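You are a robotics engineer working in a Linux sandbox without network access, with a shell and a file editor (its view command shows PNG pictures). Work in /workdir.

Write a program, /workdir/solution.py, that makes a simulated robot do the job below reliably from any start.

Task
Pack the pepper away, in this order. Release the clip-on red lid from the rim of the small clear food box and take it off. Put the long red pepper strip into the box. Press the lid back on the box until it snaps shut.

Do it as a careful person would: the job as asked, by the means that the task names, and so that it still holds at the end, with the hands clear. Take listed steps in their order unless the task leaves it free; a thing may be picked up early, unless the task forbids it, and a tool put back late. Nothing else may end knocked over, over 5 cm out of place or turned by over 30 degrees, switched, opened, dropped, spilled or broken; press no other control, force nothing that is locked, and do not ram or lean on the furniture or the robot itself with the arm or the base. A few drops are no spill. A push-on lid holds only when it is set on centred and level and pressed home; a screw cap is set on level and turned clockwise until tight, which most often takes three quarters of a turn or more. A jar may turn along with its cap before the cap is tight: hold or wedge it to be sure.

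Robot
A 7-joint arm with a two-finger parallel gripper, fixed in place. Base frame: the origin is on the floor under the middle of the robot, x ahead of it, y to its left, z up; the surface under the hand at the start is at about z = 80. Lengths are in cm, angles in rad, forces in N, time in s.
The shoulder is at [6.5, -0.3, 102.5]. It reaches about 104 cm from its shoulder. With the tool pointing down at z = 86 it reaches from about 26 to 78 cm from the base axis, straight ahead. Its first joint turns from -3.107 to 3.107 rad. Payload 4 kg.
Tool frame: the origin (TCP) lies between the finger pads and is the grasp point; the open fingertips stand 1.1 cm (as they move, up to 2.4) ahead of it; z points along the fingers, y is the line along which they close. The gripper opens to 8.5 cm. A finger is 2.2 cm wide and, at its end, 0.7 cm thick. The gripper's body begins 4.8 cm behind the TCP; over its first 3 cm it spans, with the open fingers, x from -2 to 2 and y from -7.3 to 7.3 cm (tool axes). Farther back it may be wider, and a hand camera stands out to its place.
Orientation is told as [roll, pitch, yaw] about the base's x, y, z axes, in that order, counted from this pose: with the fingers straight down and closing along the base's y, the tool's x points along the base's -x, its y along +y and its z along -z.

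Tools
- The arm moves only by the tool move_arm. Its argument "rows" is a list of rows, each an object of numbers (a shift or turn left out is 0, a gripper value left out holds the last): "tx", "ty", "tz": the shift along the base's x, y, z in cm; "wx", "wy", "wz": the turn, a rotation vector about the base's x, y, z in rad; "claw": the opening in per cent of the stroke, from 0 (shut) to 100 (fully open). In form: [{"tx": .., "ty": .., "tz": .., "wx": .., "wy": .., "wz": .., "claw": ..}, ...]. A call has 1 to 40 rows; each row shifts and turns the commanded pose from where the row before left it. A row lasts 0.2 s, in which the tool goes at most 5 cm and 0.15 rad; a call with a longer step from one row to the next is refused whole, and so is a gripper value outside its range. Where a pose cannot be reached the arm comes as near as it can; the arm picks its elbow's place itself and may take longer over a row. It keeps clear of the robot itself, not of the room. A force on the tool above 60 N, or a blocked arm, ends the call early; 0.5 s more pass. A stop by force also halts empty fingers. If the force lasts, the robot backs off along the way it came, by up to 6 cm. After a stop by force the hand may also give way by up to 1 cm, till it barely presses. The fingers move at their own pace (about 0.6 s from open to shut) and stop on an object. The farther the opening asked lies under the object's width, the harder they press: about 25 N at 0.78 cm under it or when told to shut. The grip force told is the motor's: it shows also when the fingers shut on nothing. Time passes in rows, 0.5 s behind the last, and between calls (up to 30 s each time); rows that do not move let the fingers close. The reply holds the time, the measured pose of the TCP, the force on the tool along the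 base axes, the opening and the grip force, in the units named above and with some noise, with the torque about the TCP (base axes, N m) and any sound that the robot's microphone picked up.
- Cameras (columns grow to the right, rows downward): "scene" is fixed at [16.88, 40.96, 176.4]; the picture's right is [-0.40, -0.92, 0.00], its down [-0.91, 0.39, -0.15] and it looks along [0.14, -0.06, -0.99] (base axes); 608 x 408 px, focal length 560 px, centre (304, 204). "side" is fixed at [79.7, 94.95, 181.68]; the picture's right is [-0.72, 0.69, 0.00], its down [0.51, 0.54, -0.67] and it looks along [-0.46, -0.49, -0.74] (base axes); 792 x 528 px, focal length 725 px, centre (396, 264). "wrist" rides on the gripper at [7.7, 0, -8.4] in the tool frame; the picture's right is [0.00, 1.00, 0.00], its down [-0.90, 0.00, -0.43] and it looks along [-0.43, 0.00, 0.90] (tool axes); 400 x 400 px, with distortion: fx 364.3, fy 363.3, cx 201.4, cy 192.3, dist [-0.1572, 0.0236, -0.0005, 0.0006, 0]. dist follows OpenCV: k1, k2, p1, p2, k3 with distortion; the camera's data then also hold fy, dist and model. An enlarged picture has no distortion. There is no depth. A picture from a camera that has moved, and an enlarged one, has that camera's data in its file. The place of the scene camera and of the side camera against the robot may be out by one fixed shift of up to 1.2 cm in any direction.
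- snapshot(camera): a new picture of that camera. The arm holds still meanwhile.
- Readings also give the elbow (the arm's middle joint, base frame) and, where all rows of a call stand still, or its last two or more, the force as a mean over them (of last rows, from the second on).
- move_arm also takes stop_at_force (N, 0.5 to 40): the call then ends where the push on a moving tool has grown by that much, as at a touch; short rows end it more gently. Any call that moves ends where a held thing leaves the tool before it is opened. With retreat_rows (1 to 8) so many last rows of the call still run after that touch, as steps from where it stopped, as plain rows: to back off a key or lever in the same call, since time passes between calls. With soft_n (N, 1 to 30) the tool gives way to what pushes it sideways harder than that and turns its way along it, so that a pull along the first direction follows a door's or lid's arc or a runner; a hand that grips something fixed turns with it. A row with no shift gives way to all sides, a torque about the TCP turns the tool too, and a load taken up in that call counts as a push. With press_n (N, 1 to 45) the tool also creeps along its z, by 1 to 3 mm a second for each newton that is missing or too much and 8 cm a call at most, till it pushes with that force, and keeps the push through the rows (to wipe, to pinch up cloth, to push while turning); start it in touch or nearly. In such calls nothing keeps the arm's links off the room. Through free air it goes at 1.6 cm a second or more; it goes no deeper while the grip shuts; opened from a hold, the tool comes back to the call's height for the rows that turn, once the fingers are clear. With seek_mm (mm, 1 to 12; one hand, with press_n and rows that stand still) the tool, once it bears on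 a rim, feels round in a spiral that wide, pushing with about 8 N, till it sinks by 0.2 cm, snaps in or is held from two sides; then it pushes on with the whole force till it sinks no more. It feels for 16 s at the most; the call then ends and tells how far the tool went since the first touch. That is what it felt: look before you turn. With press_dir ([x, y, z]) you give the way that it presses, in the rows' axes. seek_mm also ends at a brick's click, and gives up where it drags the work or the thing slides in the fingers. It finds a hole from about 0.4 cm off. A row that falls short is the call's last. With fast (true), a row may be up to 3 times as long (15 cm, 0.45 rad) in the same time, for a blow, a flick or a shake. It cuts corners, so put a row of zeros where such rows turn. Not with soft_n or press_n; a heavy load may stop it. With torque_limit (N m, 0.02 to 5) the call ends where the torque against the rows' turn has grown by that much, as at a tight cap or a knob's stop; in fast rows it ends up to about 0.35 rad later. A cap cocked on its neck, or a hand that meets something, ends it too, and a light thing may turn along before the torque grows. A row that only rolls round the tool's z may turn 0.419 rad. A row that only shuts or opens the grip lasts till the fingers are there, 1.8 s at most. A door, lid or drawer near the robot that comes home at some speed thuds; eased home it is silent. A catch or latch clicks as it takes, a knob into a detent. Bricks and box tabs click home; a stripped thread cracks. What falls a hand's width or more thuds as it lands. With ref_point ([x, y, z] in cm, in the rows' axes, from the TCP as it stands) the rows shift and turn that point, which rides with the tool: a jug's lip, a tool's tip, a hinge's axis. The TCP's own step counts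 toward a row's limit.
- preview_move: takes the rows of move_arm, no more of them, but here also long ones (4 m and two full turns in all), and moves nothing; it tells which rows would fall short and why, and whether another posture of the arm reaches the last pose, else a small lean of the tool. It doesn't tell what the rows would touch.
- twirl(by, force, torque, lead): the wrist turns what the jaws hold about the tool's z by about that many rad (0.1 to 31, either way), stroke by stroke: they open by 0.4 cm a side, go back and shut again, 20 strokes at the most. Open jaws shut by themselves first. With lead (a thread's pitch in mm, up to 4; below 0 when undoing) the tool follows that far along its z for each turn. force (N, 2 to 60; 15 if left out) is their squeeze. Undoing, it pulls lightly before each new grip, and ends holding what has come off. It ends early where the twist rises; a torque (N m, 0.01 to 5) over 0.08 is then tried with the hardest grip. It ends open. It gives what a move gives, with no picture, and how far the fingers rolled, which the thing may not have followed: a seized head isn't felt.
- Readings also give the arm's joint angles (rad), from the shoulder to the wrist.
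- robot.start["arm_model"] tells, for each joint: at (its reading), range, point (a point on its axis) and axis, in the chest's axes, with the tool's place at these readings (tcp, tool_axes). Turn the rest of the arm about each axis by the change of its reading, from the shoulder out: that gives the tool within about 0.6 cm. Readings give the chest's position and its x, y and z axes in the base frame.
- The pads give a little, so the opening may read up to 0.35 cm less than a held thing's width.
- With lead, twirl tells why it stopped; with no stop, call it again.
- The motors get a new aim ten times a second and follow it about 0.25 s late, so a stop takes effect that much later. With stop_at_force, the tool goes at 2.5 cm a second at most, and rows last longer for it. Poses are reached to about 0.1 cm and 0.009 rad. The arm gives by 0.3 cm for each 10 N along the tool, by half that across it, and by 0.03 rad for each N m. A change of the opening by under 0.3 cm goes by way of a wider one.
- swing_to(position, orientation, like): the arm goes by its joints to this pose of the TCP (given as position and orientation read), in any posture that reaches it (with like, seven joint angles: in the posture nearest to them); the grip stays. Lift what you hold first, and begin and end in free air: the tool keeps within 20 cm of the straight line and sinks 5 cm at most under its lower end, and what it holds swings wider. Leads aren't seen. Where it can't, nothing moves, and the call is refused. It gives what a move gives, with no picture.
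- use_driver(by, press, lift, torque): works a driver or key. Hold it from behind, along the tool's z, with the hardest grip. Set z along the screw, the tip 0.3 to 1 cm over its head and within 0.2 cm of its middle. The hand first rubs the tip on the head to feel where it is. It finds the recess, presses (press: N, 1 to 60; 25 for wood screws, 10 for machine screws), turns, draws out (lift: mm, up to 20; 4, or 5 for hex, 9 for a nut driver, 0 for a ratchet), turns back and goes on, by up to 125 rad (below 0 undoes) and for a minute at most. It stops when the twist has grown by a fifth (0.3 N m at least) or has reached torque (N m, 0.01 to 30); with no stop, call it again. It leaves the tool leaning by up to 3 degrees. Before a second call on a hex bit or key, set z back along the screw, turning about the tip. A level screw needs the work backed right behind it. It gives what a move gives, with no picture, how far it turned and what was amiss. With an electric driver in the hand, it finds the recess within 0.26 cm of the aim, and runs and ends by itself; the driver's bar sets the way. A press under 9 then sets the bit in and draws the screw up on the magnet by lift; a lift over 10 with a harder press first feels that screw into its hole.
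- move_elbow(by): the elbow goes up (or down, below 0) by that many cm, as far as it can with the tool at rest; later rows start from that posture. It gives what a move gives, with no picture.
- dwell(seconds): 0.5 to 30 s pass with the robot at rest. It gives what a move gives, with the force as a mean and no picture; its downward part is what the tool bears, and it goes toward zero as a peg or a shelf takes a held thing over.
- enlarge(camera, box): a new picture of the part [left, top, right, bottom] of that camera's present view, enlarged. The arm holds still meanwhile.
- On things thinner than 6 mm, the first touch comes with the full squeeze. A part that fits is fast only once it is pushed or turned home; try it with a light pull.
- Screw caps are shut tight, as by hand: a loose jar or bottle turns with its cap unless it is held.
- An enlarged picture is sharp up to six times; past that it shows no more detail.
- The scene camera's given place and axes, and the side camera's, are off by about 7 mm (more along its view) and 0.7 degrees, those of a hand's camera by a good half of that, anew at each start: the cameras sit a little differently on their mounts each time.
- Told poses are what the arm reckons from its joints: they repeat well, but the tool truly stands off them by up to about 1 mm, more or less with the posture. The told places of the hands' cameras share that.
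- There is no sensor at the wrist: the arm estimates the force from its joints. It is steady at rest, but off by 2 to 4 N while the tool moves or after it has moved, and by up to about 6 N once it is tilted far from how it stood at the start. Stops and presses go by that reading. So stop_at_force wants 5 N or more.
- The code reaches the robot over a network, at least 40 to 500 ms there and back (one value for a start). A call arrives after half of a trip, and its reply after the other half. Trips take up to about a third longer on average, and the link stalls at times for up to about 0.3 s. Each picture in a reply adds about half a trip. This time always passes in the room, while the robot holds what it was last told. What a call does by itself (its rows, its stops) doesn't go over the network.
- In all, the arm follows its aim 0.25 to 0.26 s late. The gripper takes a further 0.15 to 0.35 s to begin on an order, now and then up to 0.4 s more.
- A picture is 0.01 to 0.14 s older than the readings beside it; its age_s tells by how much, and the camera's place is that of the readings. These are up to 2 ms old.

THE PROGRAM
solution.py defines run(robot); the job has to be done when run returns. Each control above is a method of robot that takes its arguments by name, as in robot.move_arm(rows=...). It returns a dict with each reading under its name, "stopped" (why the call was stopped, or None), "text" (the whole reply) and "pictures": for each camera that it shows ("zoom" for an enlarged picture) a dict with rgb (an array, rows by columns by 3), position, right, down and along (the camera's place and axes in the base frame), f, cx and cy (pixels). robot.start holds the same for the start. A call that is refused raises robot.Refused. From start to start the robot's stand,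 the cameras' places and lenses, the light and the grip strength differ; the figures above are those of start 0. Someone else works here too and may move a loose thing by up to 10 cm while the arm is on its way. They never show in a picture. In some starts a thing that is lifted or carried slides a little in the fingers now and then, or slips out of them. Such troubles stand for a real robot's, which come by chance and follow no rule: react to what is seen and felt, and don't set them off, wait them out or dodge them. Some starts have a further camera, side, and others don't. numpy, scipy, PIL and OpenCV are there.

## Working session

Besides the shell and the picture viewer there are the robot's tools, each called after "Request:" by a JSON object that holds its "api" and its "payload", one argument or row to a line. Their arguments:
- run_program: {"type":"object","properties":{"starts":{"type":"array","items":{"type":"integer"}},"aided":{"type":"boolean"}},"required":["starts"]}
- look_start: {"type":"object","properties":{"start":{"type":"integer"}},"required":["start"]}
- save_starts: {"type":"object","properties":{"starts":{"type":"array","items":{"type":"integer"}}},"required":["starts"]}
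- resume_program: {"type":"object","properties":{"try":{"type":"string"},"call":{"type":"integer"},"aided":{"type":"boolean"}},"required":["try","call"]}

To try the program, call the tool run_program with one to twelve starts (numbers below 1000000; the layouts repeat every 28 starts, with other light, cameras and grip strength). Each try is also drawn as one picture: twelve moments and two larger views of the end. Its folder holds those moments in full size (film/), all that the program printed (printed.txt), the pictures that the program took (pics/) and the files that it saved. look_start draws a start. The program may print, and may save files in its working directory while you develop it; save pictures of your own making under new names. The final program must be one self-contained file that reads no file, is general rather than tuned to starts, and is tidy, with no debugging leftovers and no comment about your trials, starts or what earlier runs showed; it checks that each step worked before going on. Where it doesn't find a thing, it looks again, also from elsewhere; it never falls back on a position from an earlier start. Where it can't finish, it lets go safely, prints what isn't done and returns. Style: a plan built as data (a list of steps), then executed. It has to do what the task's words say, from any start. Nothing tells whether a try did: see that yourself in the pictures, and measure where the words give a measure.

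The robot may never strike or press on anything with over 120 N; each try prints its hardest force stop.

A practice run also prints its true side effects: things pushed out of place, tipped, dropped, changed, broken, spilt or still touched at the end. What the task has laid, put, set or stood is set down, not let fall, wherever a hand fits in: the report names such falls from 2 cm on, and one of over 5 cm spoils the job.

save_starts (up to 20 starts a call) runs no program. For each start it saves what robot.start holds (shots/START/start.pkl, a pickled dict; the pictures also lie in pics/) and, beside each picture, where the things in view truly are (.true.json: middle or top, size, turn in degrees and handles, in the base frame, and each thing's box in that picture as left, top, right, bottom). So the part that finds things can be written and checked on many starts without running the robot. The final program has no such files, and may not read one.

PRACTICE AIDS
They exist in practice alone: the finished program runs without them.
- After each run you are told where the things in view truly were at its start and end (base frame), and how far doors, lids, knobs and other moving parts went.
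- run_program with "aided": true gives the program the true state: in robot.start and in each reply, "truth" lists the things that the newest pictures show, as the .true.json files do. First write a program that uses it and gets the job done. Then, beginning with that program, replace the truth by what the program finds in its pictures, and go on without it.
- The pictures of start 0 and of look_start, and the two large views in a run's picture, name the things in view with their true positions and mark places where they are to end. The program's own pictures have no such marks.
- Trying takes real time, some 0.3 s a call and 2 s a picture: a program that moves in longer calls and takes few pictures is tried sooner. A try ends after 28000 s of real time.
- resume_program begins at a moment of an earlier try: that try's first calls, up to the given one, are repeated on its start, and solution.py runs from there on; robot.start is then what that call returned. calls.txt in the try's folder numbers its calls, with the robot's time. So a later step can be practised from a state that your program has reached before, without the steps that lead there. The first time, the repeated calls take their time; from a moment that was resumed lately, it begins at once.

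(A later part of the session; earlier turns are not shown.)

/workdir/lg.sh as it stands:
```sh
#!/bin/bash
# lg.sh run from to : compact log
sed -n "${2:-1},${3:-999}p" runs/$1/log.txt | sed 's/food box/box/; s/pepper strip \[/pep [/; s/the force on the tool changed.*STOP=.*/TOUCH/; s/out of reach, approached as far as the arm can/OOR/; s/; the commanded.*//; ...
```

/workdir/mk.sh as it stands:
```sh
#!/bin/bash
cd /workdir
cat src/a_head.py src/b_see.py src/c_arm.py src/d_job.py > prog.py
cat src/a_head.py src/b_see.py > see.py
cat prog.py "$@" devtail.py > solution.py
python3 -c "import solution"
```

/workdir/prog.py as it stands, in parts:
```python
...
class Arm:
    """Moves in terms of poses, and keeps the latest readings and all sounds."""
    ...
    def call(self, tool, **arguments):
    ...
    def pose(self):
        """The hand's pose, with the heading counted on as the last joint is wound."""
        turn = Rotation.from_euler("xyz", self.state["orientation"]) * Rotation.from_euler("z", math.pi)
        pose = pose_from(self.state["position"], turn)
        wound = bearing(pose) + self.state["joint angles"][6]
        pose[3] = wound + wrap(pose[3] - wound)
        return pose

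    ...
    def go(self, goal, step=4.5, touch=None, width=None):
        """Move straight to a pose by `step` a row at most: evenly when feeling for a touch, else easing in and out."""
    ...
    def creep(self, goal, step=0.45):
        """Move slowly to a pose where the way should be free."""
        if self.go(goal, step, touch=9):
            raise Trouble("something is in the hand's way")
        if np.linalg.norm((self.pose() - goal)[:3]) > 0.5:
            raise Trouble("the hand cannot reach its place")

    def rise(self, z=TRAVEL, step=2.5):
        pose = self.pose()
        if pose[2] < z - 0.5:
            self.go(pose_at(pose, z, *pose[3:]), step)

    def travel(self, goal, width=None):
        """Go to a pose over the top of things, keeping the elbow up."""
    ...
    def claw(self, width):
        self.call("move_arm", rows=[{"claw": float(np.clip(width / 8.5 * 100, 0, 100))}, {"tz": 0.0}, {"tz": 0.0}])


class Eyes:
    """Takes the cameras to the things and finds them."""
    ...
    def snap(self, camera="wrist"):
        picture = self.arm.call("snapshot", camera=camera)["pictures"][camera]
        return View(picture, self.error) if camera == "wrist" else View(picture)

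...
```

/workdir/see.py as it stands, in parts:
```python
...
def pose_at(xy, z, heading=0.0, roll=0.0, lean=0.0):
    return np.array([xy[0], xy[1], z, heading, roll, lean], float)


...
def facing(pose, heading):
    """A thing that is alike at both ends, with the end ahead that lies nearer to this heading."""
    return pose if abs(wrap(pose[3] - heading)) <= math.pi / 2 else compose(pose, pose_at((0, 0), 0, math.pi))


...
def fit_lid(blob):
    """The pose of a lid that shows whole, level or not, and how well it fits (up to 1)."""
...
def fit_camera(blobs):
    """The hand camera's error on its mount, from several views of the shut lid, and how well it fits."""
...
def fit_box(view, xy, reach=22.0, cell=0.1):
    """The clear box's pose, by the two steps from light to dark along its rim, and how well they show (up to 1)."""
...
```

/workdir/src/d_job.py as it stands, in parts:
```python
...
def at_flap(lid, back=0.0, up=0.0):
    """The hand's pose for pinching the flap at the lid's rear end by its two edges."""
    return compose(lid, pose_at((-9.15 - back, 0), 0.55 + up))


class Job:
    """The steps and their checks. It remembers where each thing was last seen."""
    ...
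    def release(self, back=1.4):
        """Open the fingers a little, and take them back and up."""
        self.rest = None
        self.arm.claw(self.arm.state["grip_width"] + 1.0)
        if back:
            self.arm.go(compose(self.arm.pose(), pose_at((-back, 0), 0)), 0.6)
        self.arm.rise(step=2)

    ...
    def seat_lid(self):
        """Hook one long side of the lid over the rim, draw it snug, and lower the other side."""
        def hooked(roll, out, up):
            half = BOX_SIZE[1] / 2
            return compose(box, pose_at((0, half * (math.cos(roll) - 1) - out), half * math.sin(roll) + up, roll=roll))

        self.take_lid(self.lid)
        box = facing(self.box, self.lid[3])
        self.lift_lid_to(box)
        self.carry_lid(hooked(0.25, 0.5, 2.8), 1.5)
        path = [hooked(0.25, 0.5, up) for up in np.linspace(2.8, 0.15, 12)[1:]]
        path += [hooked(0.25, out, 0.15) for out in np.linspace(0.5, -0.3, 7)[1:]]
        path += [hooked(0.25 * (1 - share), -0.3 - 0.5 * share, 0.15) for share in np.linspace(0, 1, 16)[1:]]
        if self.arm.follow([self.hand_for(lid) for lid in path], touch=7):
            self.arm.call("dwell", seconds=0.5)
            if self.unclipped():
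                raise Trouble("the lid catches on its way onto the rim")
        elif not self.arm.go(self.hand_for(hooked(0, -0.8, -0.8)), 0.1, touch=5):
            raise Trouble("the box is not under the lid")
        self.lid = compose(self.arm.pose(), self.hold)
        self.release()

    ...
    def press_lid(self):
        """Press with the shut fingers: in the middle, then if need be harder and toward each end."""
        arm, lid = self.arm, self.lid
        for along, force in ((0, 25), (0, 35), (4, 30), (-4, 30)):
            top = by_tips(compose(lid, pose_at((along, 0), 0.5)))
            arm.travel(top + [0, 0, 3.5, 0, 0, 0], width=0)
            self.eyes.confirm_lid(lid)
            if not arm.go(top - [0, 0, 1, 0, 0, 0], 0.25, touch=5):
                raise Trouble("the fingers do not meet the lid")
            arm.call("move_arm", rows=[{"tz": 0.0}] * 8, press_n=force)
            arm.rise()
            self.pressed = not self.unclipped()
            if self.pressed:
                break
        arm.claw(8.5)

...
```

```bash
cd /workdir && for s in 103 105 110 109; do echo "=== $s"; n=$(wc -l < runs/034_start$s/log.txt); ./lg.sh 034_start$s $((n-27)) $n 200 | sed 's/ j\[[^]]*\]//; s/| pep [^|]*//' ; done
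```

```text
=== 103
    > seen_hold [9.19,0.07,-0.33,0.0,-0.0,0.01]
  #90 t=179 n13 p[43.86,18.2,90.64] o[0.0,0.11,-1.57] F[0,0,-2] w4.99/37.0  
  #91 wrist box [43.9,27.3,83.0] y-90.0 t0 | lid [43.9,27.3,91.1] y-90.0 t7
    > seen_hold [9.16,0.04,-0.29,0.0,-0.0,0.02]
  #92 t=181 n5 p[44.7,18.18,90.56] o[-0.25,-0.01,-1.57] F[-1,2,-2] w4.99/37.0  
  #93 wrist box [43.9,27.3,83.0] y-90.0 t0 | lid [44.5,27.3,90.0] y-90.0 t15
    > seen_hold [9.13,0.07,-0.29,-0.0,-0.01,0.02]
  #94 t=189 n32 p[43.06,18.26,86.84] o[-0.0,-0.01,-1.57] F[0,-1,1] w4.99/36.7  
  #95 t=191 n10 p[43.15,18.31,86.59] o[0.0,-0.0,-1.56] F[0,1,1] w4.99/36.9 stopped in row 8: TOUCH
  #96 t=193 n3 p[43.1,18.23,86.59] o[0.0,-0.01,-1.56] F[-1,1,0] w5.97/0.0  
  #97 t=195 n5 p[43.1,16.85,86.56] o[0.0,-0.01,-1.56] F[0,1,-1] w5.97/0.1  
  #98 t=197 n7 p[43.12,16.84,93.64] o[0.0,-0.01,-1.56] F[0,1,-1] w5.97/0.0  
  #99 t=199 n7 p[43.11,24.18,100.59] o[0.0,0.44,-1.57] F[2,1,0] w8.53/0.1  
  #100 wrist box [43.1,27.4,83.0] y-90.0 t0 | lid [43.0,27.4,86.1] y-90.0 t0
    > fit_lid [42.97,27.41,85.98,1.58,-0.03,0.01] 0.95
    > lid_is_on True
    > lid_is_shut False
    == press the lid until it snaps shut
  #101 t=202 n7 p[43.0,27.4,92.46] o[-0.0,0.0,-1.56] F[0,1,1] w0.0/28.1  
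  #102 wrist box [43.1,27.4,83.0] y-90.0 t0 | lid [43.0,27.4,86.1] y-90.0 t0
  #103 t=206 n18 p[42.99,27.39,88.92] o[-0.0,0.0,-1.56] F[0,-1,2] w0.0/27.1 heard: snap stopped in row 16: TOUCH
  #104 t=209 n8 p[43.02,27.44,88.86] o[0.0,0.0,-1.57] F[-5,-4,25] w0.0/26.7  
  #105 t=211 n4 p[42.98,27.37,92.39] o[0.0,0.0,-1.57] F[-2,0,0] w0.0/26.8  
  #106 t=213 n3 p[42.97,27.37,92.37] o[0.0,0.0,-1.57] F[-2,0,0] w8.53/0.0  
  #107 t=215 n7 p[43.0,24.09,100.56] o[-0.0,0.44,-1.56] F[2,1,-1] w8.53/0.1  
  #108 wrist box [43.1,27.4,83.0] y-90.0 t0 | lid [43.1,27.4,86.1] y-90.0 t0
    > fit_lid [43.04,27.46,85.98,1.58,-0.03,0.01] 0.95
    > lid_is_shut True
=== 105
    > seen_hold [9.18,0.09,-0.31,0.0,-0.0,0.0]
  #96 t=163 n14 p[43.79,18.2,90.55] o[0.0,0.13,-1.57] F[-1,2,0] w5.02/22.9  
  #97 wrist box [44.0,27.3,83.0] y-90.0 t0 | lid [43.9,27.4,91.2] y-90.0 t7
    > seen_hold [9.12,0.09,-0.29,0.0,-0.0,0.01]
  #98 t=165 n5 p[44.55,18.06,90.57] o[-0.25,0.0,-1.58] F[-1,3,-1] w5.02/23.1  
  #99 wrist box [44.0,27.3,83.0] y-90.0 t0 | lid [44.6,27.2,90.1] y-90.0 t15
    > seen_hold [9.16,0.09,-0.29,0.0,-0.0,0.0]
  #100 t=172 n32 p[42.95,18.16,86.85] o[-0.01,0.01,-1.57] F[0,2,0] w5.02/23.0  
  #101 t=174 n10 p[43.0,18.16,86.53] o[0.0,0.01,-1.57] F[-2,2,0] w5.02/23.1 stopped in row 7: TOUCH
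  #102 t=176 n3 p[43.0,18.16,86.53] o[0.0,0.01,-1.57] F[-1,2,0] w6.0/0.0  
  #103 t=177 n5 p[43.05,16.78,86.57] o[0.0,0.01,-1.57] F[0,4,0] w6.0/0.0  
  #104 t=179 n7 p[42.98,16.77,93.61] o[0.0,0.0,-1.57] F[-2,3,-1] w6.0/0.1  
  #105 t=181 n7 p[43.03,24.12,100.52] o[0.0,0.44,-1.58] F[-2,1,0] w8.51/0.1  
  #106 wrist box [43.1,27.3,83.0] y-90.0 t0 | lid [43.1,27.4,86.1] y-90.0 t0
    > fit_lid [42.91,27.37,85.97,1.57,-0.0,-0.0] 1.00
    > lid_is_on True
    > lid_is_shut False
    == press the lid until it snaps shut
  #107 t=184 n7 p[42.95,27.35,92.42] o[-0.0,0.0,-1.57] F[-1,2,1] w0.0/17.5  
  #108 wrist box [43.1,27.3,83.0] y-90.0 t0 | lid [43.1,27.4,86.1] y-90.0 t0
  #109 t=188 n18 p[42.9,27.37,88.87] o[0.0,-0.0,-1.57] F[-3,2,2] w0.0/12.8 heard: snap stopped in row 16: TOUCH
  #110 t=190 n8 p[42.97,27.41,88.83] o[0.01,0.0,-1.57] F[-7,-4,24] w0.0/13.1  
  #111 t=191 n4 p[42.89,27.35,92.33] o[0.0,-0.0,-1.57] F[-1,3,2] w0.0/17.1  
  #112 t=193 n3 p[42.88,27.35,92.34] o[0.0,-0.0,-1.57] F[-1,3,1] w8.51/0.1  
  #113 t=195 n7 p[42.94,24.15,100.67] o[0.0,0.44,-1.57] F[-2,-1,0] w8.51/0.1  
  #114 wrist box [43.1,27.4,83.0] y-90.0 t0 | lid [43.1,27.4,86.1] y-90.0 t0
    > fit_lid [42.94,27.38,85.96,1.57,-0.01,0.01] 1.00
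    > lid_is_shut True
=== 110
    > seen_hold [9.22,-0.04,-0.52,-0.0,-0.0,-0.01]
  #89 t=170 n13 p[21.86,47.57,90.53] o[-0.0,0.12,-0.79] F[1,0,1] w5.0/42.5  
  #90 wrist box [15.3,54.1,83.0] y-45.0 t0 | lid [15.3,54.0,91.1] y-45.0 t7
    > seen_hold [9.23,-0.04,-0.53,-0.0,-0.0,-0.02]
  #91 t=172 n5 p[22.38,48.15,90.57] o[-0.25,0.0,-0.79] F[0,1,2] w5.0/42.8  
  #92 wrist box [15.3,54.1,83.0] y-45.0 t0 | lid [15.8,54.5,90.1] y-45.0 t14
    > seen_hold [9.2,-0.05,-0.51,-0.0,-0.0,-0.01]
  #93 t=180 n32 p[21.33,47.08,86.91] o[-0.0,0.0,-0.78] F[1,0,1] w5.0/42.6  
  #94 t=183 n11 p[21.3,47.13,86.58] o[0.0,0.0,-0.78] F[1,0,4] w5.0/43.2 stopped in row 9: TOUCH
  #95 t=184 n3 p[21.33,47.08,86.58] o[0.0,0.0,-0.78] F[1,0,3] w6.09/0.1  
  #96 t=186 n5 p[22.31,46.09,86.59] o[0.0,0.0,-0.78] F[1,1,1] w6.09/0.1  
  #97 t=188 n7 p[22.3,46.04,93.52] o[0.0,0.0,-0.78] F[1,0,1] w6.09/0.0  
  #98 t=190 n7 p[17.15,51.31,100.55] o[0.0,0.44,-0.79] F[1,-1,1] w8.5/0.0  
  #99 wrist box [14.8,53.5,83.0] y-45.0 t0 | lid [14.8,53.5,86.1] y-45.0 t0
    > fit_lid [14.8,53.56,86.0,2.36,-0.0,-0.0] 1.00
    > lid_is_on True
    > lid_is_shut False
    == press the lid until it snaps shut
  #100 t=193 n7 p[14.82,53.58,92.48] o[0.0,0.0,-0.78] F[1,0,2] w0.0/33.7  
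  #101 wrist box [14.8,53.5,83.0] y-45.0 t0 | lid [14.8,53.5,86.1] y-45.0 t0
  #102 t=197 n18 p[14.84,53.53,88.92] o[-0.01,0.0,-0.78] F[1,-1,3] w0.0/32.5 heard: snap stopped in row 17: TOUCH
  #103 t=200 n8 p[14.86,53.65,88.87] o[0.0,0.0,-0.78] F[0,-6,24] w0.0/33.2  
  #104 t=201 n4 p[14.81,53.6,92.14] o[-0.0,0.0,-0.78] F[1,0,2] w0.0/32.9  
  #105 t=203 n3 p[14.8,53.6,92.11] o[-0.0,0.0,-0.78] F[1,0,2] w8.5/0.0  
  #106 t=205 n7 p[17.15,51.25,100.62] o[0.0,0.44,-0.78] F[1,1,1] w8.5/0.0  
  #107 wrist box [14.8,53.7,83.0] y-45.0 t0 | lid [14.8,53.7,86.1] y-45.0 t0
    > fit_lid [14.87,53.7,85.99,2.36,0.0,-0.0] 1.00
    > lid_is_shut True
=== 109
    > seen_hold [9.2,0.03,-0.49,-0.0,-0.0,-0.0]
  #89 t=174 n14 p[44.19,18.48,90.57] o[0.0,0.12,-1.56] F[0,0,-1] w5.02/38.5  
  #90 wrist box [44.1,27.5,83.0] y-89.0 t0 | lid [44.1,27.6,91.0] y-90.0 t6
    > seen_hold [9.16,0.03,-0.43,-0.0,-0.0,0.0]
  #91 t=176 n5 p[45.07,18.31,90.65] o[-0.25,0.01,-1.56] F[-2,0,-2] w5.02/39.3  
  #92 wrist box [44.1,27.5,83.0] y-89.0 t0 | lid [44.8,27.4,90.1] y-89.0 t15
    > seen_hold [9.16,0.03,-0.45,-0.0,-0.0,0.0]
  #93 t=184 n32 p[43.54,18.49,87.0] o[-0.0,0.0,-1.56] F[0,0,0] w5.02/38.5  
  #94 t=186 n11 p[43.53,18.47,86.62] o[0.0,0.0,-1.56] F[0,0,1] w5.02/38.6 stopped in row 8: TOUCH
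  #95 t=188 n3 p[43.53,18.44,86.6] o[0.0,-0.0,-1.56] F[0,1,-1] w6.08/0.0  
  #96 t=190 n5 p[43.51,17.05,86.61] o[0.0,0.0,-1.56] F[-2,0,-1] w6.08/0.1  
  #97 t=192 n7 p[43.49,17.1,93.6] o[0.0,0.0,-1.56] F[0,0,0] w6.08/0.0  
  #98 t=194 n7 p[43.51,24.3,100.53] o[0.0,0.44,-1.56] F[1,-1,0] w8.51/0.1  
  #99 wrist box [43.4,27.5,83.0] y-89.0 t0 | lid [43.4,27.6,86.1] y-89.0 t0
    > fit_lid [43.46,27.67,85.98,1.58,0.0,0.01] 1.00
    > lid_is_on True
    > lid_is_shut False
    == press the lid until it snaps shut
  #100 t=196 n7 p[43.42,27.73,92.44] o[0.0,-0.0,-1.56] F[0,1,0] w0.0/29.5  
  #101 wrist box [43.4,27.5,83.0] y-89.0 t0 | lid [43.4,27.6,86.1] y-89.0 t0
  #102 t=200 n18 p[43.48,27.71,88.94] o[-0.01,0.0,-1.56] F[-1,0,1] w0.0/28.9 stopped in row 17: TOUCH
  #103 t=203 n8 p[43.53,27.72,88.76] o[0.0,0.0,-1.56] F[-5,-4,25] w0.0/28.6 heard: snap 
  #104 t=204 n5 p[43.44,27.69,92.32] o[-0.0,0.0,-1.56] F[0,-2,-1] w0.0/29.2  
  #105 t=207 n3 p[43.44,27.71,92.33] o[-0.0,0.0,-1.56] F[1,-1,0] w8.51/0.1  
  #106 t=209 n7 p[43.5,24.36,100.62] o[0.0,0.44,-1.56] F[0,0,0] w8.51/0.1  
  #107 wrist box [43.4,27.6,83.0] y-89.0 t0 | lid [43.4,27.6,85.9] y-89.0 t0
    > fit_lid [43.46,27.66,85.85,1.58,0.0,0.01] 1.00
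    > lid_is_shut True
```

```bash
cd /workdir && tail -12 runs/034_start103/calls.txt | cut -c1-150; cat > x_lift.py <<'E'


def run(robot):
    job = Job.__new__(Job)
    job.arm = arm = Arm(robot); job.eyes = Eyes(arm)
    T = {t['name']: t for t in robot.start['truth']}
    lid = facing(pose_at(T['lid']['centre'], T['lid']['centre'][2], math.radians(T['lid']['yaw'])), arm.pose()[3])
    arm.travel(at_flap(lid, 1.45, 5.5), width=5.8)
    arm.creep(at_flap(lid, 1.45)); arm.creep(at_flap(lid)); arm.claw(0)
    arm.go(arm.pose() + [0, 0, 3, 0, 0, 0], 0.5)
    job.eyes.snap(); job.eyes.snap('scene')
    arm.go(arm.pose() - [0, 0, 3, 0, 0, 0], 0.5, touch=5)
    job.release()
    job.eyes.snap()
E
./mk.sh x_lift.py
```

```text
97 194.9 s move_arm
98 197.1 s move_arm
99 199.2 s move_arm
100 199.5 s snapshot
101 202.1 s move_arm
102 202.3 s snapshot
103 206.5 s move_arm
104 208.9 s move_arm
105 210.6 s move_arm
106 212.7 s move_arm
107 214.9 s move_arm
108 215.2 s snapshot
```

Request:
{"api": "resume_program", "payload": {
  "try": "034_start103",
  "call": 108,
  "aided": true
}}

```text
start 103: the program ran to its end; ended at 239 s after 13 calls; force stops 0; side effects: none; picture: runs/035_start103/film.png
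truly, at the start (base frame, cm): food box middle [44.0, 27.0, 83.0], turned -90.0 degrees; pepper strip middle [63.1, 1.0, 81.2], turned -90.0 degrees; lid middle [44.0, 27.0, 85.9], turned -90.0 degrees; minced chicken middle [63.4, 25.2, 82.0]; mince cup middle [65.7, 23.4, 83.8], turned -72.0 degrees; chicken morsel middle [66.7, 28.2, 82.1]; utensil drawer middle [46.3, 11.6, 70.2], slid to 0.0 (shut 0.0, open 33.0); stove knob middle [70.3, 42.0, 84.0], turned to 0.0 degrees (shut 0.0, open 170.0); starch cup middle [78.8, 23.6, 83.8], turned -99.0 degrees
truly, at the end (base frame, cm): food box middle [43.1, 27.4, 83.0], turned -90.0 degrees; pepper strip middle [43.1, 27.3, 81.2], turned -90.0 degrees; lid middle [43.1, 27.4, 86.1], turned -90.0 degrees; utensil drawer middle [46.3, 11.6, 70.2], slid to 0.0 (shut 0.0, open 33.0); minced chicken middle [63.4, 25.2, 82.0]; mince cup middle [65.7, 23.4, 83.8], turned -72.0 degrees; chicken morsel middle [66.7, 28.2, 82.1]; chopping board middle [68.0, -4.9, 80.2], turned -90.0 degrees; carrot piece middle [63.0, -11.0, 81.8], turned -90.0 degrees; starch cup middle [78.8, 23.6, 83.8], turned -99.0 degrees; stove knob middle [70.3, 42.0, 84.0], turned to 0.0 degrees (shut 0.0, open 170.0); gas can lever middle [71.2, 48.7, 85.4], slid to 0.0 (shut 0.0, open 2.4)
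truly, parts that move: utensil drawer slides from 0 (shut) to 330 (open) mm: 0 at the start, 0 to 0 on the way, 0 at the end; stove knob turns from 0 (shut) to 170 (open) degrees: 0 at the start, 0 to 0 on the way, 0 at the end; gas can lever slides from 0 (shut) to 24 (open) mm: 0 at the start, 0 to 0 on the way, 0 at the end; cutlery drawer slides from 0 (shut) to 330 (open) mm: 0 at the start, 0 to 0 on the way, 0 at the end; gas can cover turns from 0 (shut) to 108 (open) degrees: -0 at the start, -0 to -0 on the way, -0 at the end; kitchen timer dial turns from 0 (shut) to 355 (open) degrees: 0 at the start, 0 to 0 on the way, 0 at the end; linen drawer slides from 0 (shut) to 330 (open) mm: 0 at the start, 0 to 0 on the way, 0 at the end
```

```bash
cd /workdir && ./lg.sh 035_start103 1 40 200 | sed 's/ j\[[^]]*\]//'
```

```text
  #1 t=218 n7 p[43.12,16.88,93.64] o[0.0,-0.0,-1.57] F[1,0,0] w5.83/0.0  
  #2 t=219 n3 p[43.05,16.81,92.15] o[0.0,-0.0,-1.57] F[0,0,0] w5.83/0.0  
  #3 t=222 n13 p[43.09,16.77,86.62] o[-0.0,0.0,-1.57] F[0,0,2] w5.83/0.1  
  #4 t=224 n4 p[43.05,18.25,86.72] o[0.0,-0.0,-1.57] F[-1,1,-2] w5.83/0.0  
  #5 t=226 n3 p[43.06,18.27,86.74] o[0.0,-0.0,-1.57] F[-1,1,-2] w4.99/36.4  
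  #6 t=229 n11 p[43.08,18.19,89.67] o[0.0,0.0,-1.56] F[-1,0,-2] w4.99/36.9  
  #7 wrist box [43.1,27.4,86.0] y-90.0 t0 | pep [43.1,27.3,84.2] y-90.0 t14 | lid [43.1,27.3,89.0] y-90.0 t0
  #8 scene box [43.1,27.4,86.0] y-90.0 t0 | pep [43.1,27.3,84.1] y-90.0 t14 | lid [43.1,27.3,89.0] y-90.0 t0
  #9 t=232 n6 p[43.05,18.21,86.72] o[0.0,0.0,-1.56] F[-2,1,0] w4.99/37.1 stopped in row 6: TOUCH
  #10 t=234 n3 p[43.05,18.21,86.72] o[0.0,0.0,-1.56] F[-1,1,0] w5.97/0.1  
  #11 t=236 n5 p[43.04,16.88,86.68] o[0.0,0.0,-1.56] F[2,1,0] w5.97/0.0  
  #12 t=238 n7 p[43.08,16.86,93.67] o[0.0,0.0,-1.56] F[1,1,-3] w5.97/0.0  
  #13 wrist box [43.1,27.4,83.0] y-90.0 t0 | pep [43.1,27.3,81.2] y-90.0 t14 | lid [43.1,27.4,86.1] y-90.0 t0
```

```bash
cd /workdir && cat > x_press.py <<'E'


def run(robot):
    job = Job.__new__(Job)
    job.arm = arm = Arm(robot); job.eyes = Eyes(arm)
    top = arm.pose(); top[2] = 89.0
    arm.creep(top + [0, 0, 0.6, 0, 0, 0])
    arm.go(top - [0, 0, 1, 0, 0, 0], 0.07, touch=5)
    arm.call("dwell", seconds=0.5)
    arm.call("move_arm", rows=[{"tz": 0.0}] * 8, press_n=25)
    arm.rise()
    job.eyes.snap()
E
./mk.sh x_press.py
```

```text
(no output)
```

Request:
{"api": "resume_program", "payload": {
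  "try": "034_start105",
  "call": 108,
  "aided": true
}}

```text
start 105: the program ran to its end; ended at 194 s after 6 calls; force stops 0; side effects: none; picture: runs/036_start105/film.png
truly, at the start (base frame, cm): food box middle [44.0, 27.0, 83.0], turned -90.0 degrees; pepper strip middle [63.1, 1.0, 81.2], turned -90.0 degrees; lid middle [44.0, 27.0, 85.9], turned -90.0 degrees
truly, at the end (base frame, cm): food box middle [43.2, 27.4, 83.0], turned -90.0 degrees; pepper strip middle [43.1, 26.8, 81.2], turned -92.0 degrees; lid middle [43.2, 27.4, 85.9], turned -90.0 degrees; minced chicken middle [63.4, 25.2, 82.0]; mince cup middle [65.7, 23.4, 83.8], turned -72.0 degrees; chicken morsel middle [66.7, 28.2, 82.1]; stove knob middle [70.3, 42.0, 84.0], turned to 0.0 degrees (shut 0.0, open 170.0); gas can lever middle [71.2, 48.7, 85.4], slid to 0.0 (shut 0.0, open 2.4); starch cup middle [78.8, 23.6, 83.8], turned -99.0 degrees; chopping board middle [68.0, -4.9, 80.2], turned -90.0 degrees; gas can cover middle [83.5, 41.0, 86.7], turned to -0.0 degrees (shut 0.0, open 108.0); ladle middle [80.2, 50.1, 97.1], turned -118.0 degrees; carrot piece middle [63.0, -11.0, 81.8], turned -90.0 degrees; butane can middle [83.9, 41.8, 84.4], turned -90.0 degrees
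truly, parts that move: stove knob turns from 0 (shut) to 170 (open) degrees: 0 at the start, 0 to 0 on the way, 0 at the end; utensil drawer slides from 0 (shut) to 330 (open) mm: 0 at the start, 0 to 0 on the way, 0 at the end; gas can lever slides from 0 (shut) to 24 (open) mm: 0 at the start, 0 to 0 on the way, 0 at the end; gas can cover turns from 0 (shut) to 108 (open) degrees: -0 at the start, -0 to -0 on the way, -0 at the end; kitchen timer dial turns from 0 (shut) to 355 (open) degrees: 0 at the start, 0 to 0 on the way, 0 at the end
```

Request:
{"api": "resume_program", "payload": {
  "try": "034_start110",
  "call": 101,
  "aided": true
}}

```text
start 110: the program ran to its end; ended at 205 s after 6 calls; force stops 0; side effects: none; picture: runs/037_start110/film.png
truly, at the start (base frame, cm): food box middle [15.6, 53.7, 83.0], turned -45.0 degrees; pepper strip middle [47.4, 48.8, 81.2], turned -45.0 degrees; lid middle [15.6, 53.7, 85.9], turned -45.0 degrees
truly, at the end (base frame, cm): food box middle [14.8, 53.6, 83.0], turned -45.0 degrees; pepper strip middle [14.9, 53.7, 81.2], turned -48.0 degrees; lid middle [14.8, 53.6, 85.9], turned -45.0 degrees; minced chicken middle [30.6, 66.2, 82.0]; mince cup middle [33.4, 66.6, 83.8], turned -27.0 degrees; chicken morsel middle [30.8, 70.6, 82.1]; utensil drawer middle [28.1, 44.5, 70.2], slid to 0.0 (shut 0.0, open 33.0); stove knob middle [23.6, 83.0, 84.0], turned to 0.0 degrees (shut 0.0, open 170.0); gas can lever middle [19.4, 88.3, 85.4], slid to 0.0 (shut 0.0, open 2.4); starch cup middle [42.6, 75.9, 83.8], turned -54.0 degrees; cutlery drawer middle [-4.4, 77.0, 70.2], slid to 0.0 (shut 0.0, open 33.0); chopping board middle [55.1, 48.2, 80.2], turned -45.0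 degrees; gas can cover middle [33.5, 91.6, 86.7], turned to -0.0 degrees (shut 0.0, open 108.0); ladle middle [24.8, 95.6, 97.1], turned -73.0 degrees; carrot piece middle [55.8, 40.3, 81.8], turned -45.0 degrees; butane can middle [33.3, 92.4, 84.4], turned -45.0 degrees
truly, parts that move: stove knob turns from 0 (shut) to 170 (open) degrees: 0 at the start, 0 to 0 on the way, 0 at the end; gas can lever slides from 0 (shut) to 24 (open) mm: 0 at the start, 0 to 0 on the way, 0 at the end; utensil drawer slides from 0 (shut) to 330 (open) mm: 0 at the start, 0 to 0 on the way, 0 at the end; cutlery drawer slides from 0 (shut) to 330 (open) mm: 0 at the start, 0 to 0 on the way, 0 at the end; gas can cover turns from 0 (shut) to 108 (open) degrees: -0 at the start, -0 to -0 on the way, -0 at the end; kitchen timer dial turns from 0 (shut) to 355 (open) degrees: 0 at the start, 0 to 0 on the way, 0 at the end; linen drawer slides from 0 (shut) to 330 (open) mm: 0 at the start, 0 to 0 on the way, 0 at the end
```

```bash
cd /workdir && for r in $(ls runs | tail -2); do echo $r; ./lg.sh $r 1 40 200 | sed 's/ j\[[^]]*\]//'; done
```

```text
036_start105
  #1 t=186 n7 p[42.91,27.39,89.63] o[-0.0,0.0,-1.57] F[-1,2,0] w0.0/18.0  
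  #2 t=189 n24 p[42.9,27.35,88.85] o[-0.0,0.0,-1.57] F[-2,-1,3] w0.0/13.5 stopped in row 15: TOUCH
  #3 t=190 dwell p[42.9,27.35,88.86] o[-0.0,0.0,-1.57] F[-2,-1,2] w0.0/13.4  
  #4 t=192 n8 p[42.98,27.43,88.7] o[0.0,0.0,-1.57] F[-5,-1,26] w0.0/13.4 heard: snap 
  #5 t=194 n5 p[42.93,27.37,92.35] o[0.0,0.0,-1.57] F[-1,2,-2] w0.0/17.9  
  #6 wrist box [43.2,27.4,83.0] y-90.0 t0 | pep [43.1,26.8,81.2] y-92.0 t26 | lid [43.2,27.4,85.9] y-90.0 t0
037_start110
  #1 t=195 n7 p[14.85,53.55,89.52] o[0.0,0.0,-0.78] F[1,0,2] w0.0/33.3  
  #2 t=199 n22 p[14.81,53.56,88.89] o[0.0,0.0,-0.78] F[1,0,3] w0.0/32.6 stopped in row 15: TOUCH
  #3 t=200 dwell p[14.82,53.57,88.89] o[0.0,0.0,-0.78] F[1,0,3] w0.0/32.5  
  #4 t=202 n8 p[14.83,53.69,88.73] o[0.0,0.0,-0.78] F[1,-6,25] w0.0/32.8 heard: snap 
  #5 t=204 n5 p[14.82,53.53,92.22] o[-0.0,0.0,-0.78] F[0,0,1] w0.0/33.5  
  #6 wrist box [14.8,53.6,83.0] y-45.0 t0 | pep [14.9,53.7,81.2] y-48.0 t14 | lid [14.8,53.6,85.9] y-45.0 t0
```

```bash
cd /workdir && python3 - <<'E'
d=open('src/d_job.py').read()
old='''            if not arm.go(top - [0, 0, 1, 0, 0, 0], 0.25, touch=5):
'''
new='''            arm.creep(top + [0, 0, 0.9, 0, 0, 0])
            if not arm.go(top - [0, 0, 1, 0, 0, 0], 0.07, touch=5):
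'''
assert old in d
d=d.replace(old,new)
old='hooked(0, -0.8, -0.8)), 0.1, touch=5)'
assert old in d
d=d.replace(old,'hooked(0, -0.8, -0.8)), 0.07, touch=5)')
open('src/d_job.py','w').write(d)
E
./mk.sh; cat > st.py <<'E'
import sys,re,glob
for d in sorted(sum([glob.glob('runs/'+a) for a in sys.argv[1:]],[])):
    L=open(d+'/log.txt').read()
    sn=[l.split()[0]+(':touch' if 'STOP' in l else '') for l in L.split('\n') if 'heard: snap' in l]
    f=re.findall(r'> fit_camera.*\] ([\d.]+)',L); b=re.findall(r'> fit_box.*\] ([\d.]+)',L); l=re.findall(r'> fit_lid.*\] ([\d.]+)',L)
    print(d[5:],'snap',sn,'cam',f,'box',min(b),'lid',min(l),'z',re.findall(r'> fit_lid \[[^,]*,[^,]*,([^,]*)',L)[-1],'OOR',L.count('out of reach')-L.count('move_elbow'),[x[10:90] for x in L.split('\n') if x.startswith(('Trying','Not done','Letting'))])
E
python3 st.py '034*'
```

```text
034_start100 snap ['#102'] cam ['0.94'] box 0.48 lid 0.96 z  85.89 OOR 0 []
034_start101 snap ['#101'] cam ['0.96'] box 0.48 lid 1.00 z  85.85 OOR 0 []
034_start102 snap ['#106'] cam ['0.98'] box 0.43 lid 1.00 z  85.84 OOR 0 []
034_start103 snap ['#103:touch'] cam ['0.91'] box 0.45 lid 0.95 z  85.98 OOR 0 []
034_start104 snap ['#106'] cam ['0.95'] box 0.41 lid 1.00 z  85.89 OOR 0 []
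034_start105 snap ['#109:touch'] cam ['0.96'] box 0.45 lid 1.00 z  85.96 OOR 0 []
034_start106 snap ['#103'] cam ['0.90'] box 0.36 lid 0.94 z  85.84 OOR 0 []
034_start107 snap ['#107'] cam ['0.97'] box 0.40 lid 1.00 z  85.89 OOR 0 []
034_start108 snap ['#103'] cam ['0.97'] box 0.49 lid 1.00 z  85.84 OOR 0 []
034_start109 snap ['#103'] cam ['0.95'] box 0.45 lid 0.98 z  85.85 OOR 0 []
034_start110 snap ['#102:touch'] cam ['0.96'] box 0.40 lid 1.00 z  85.99 OOR 0 []
034_start111 snap ['#105'] cam ['0.97'] box 0.46 lid 1.00 z  85.86 OOR 0 []
```

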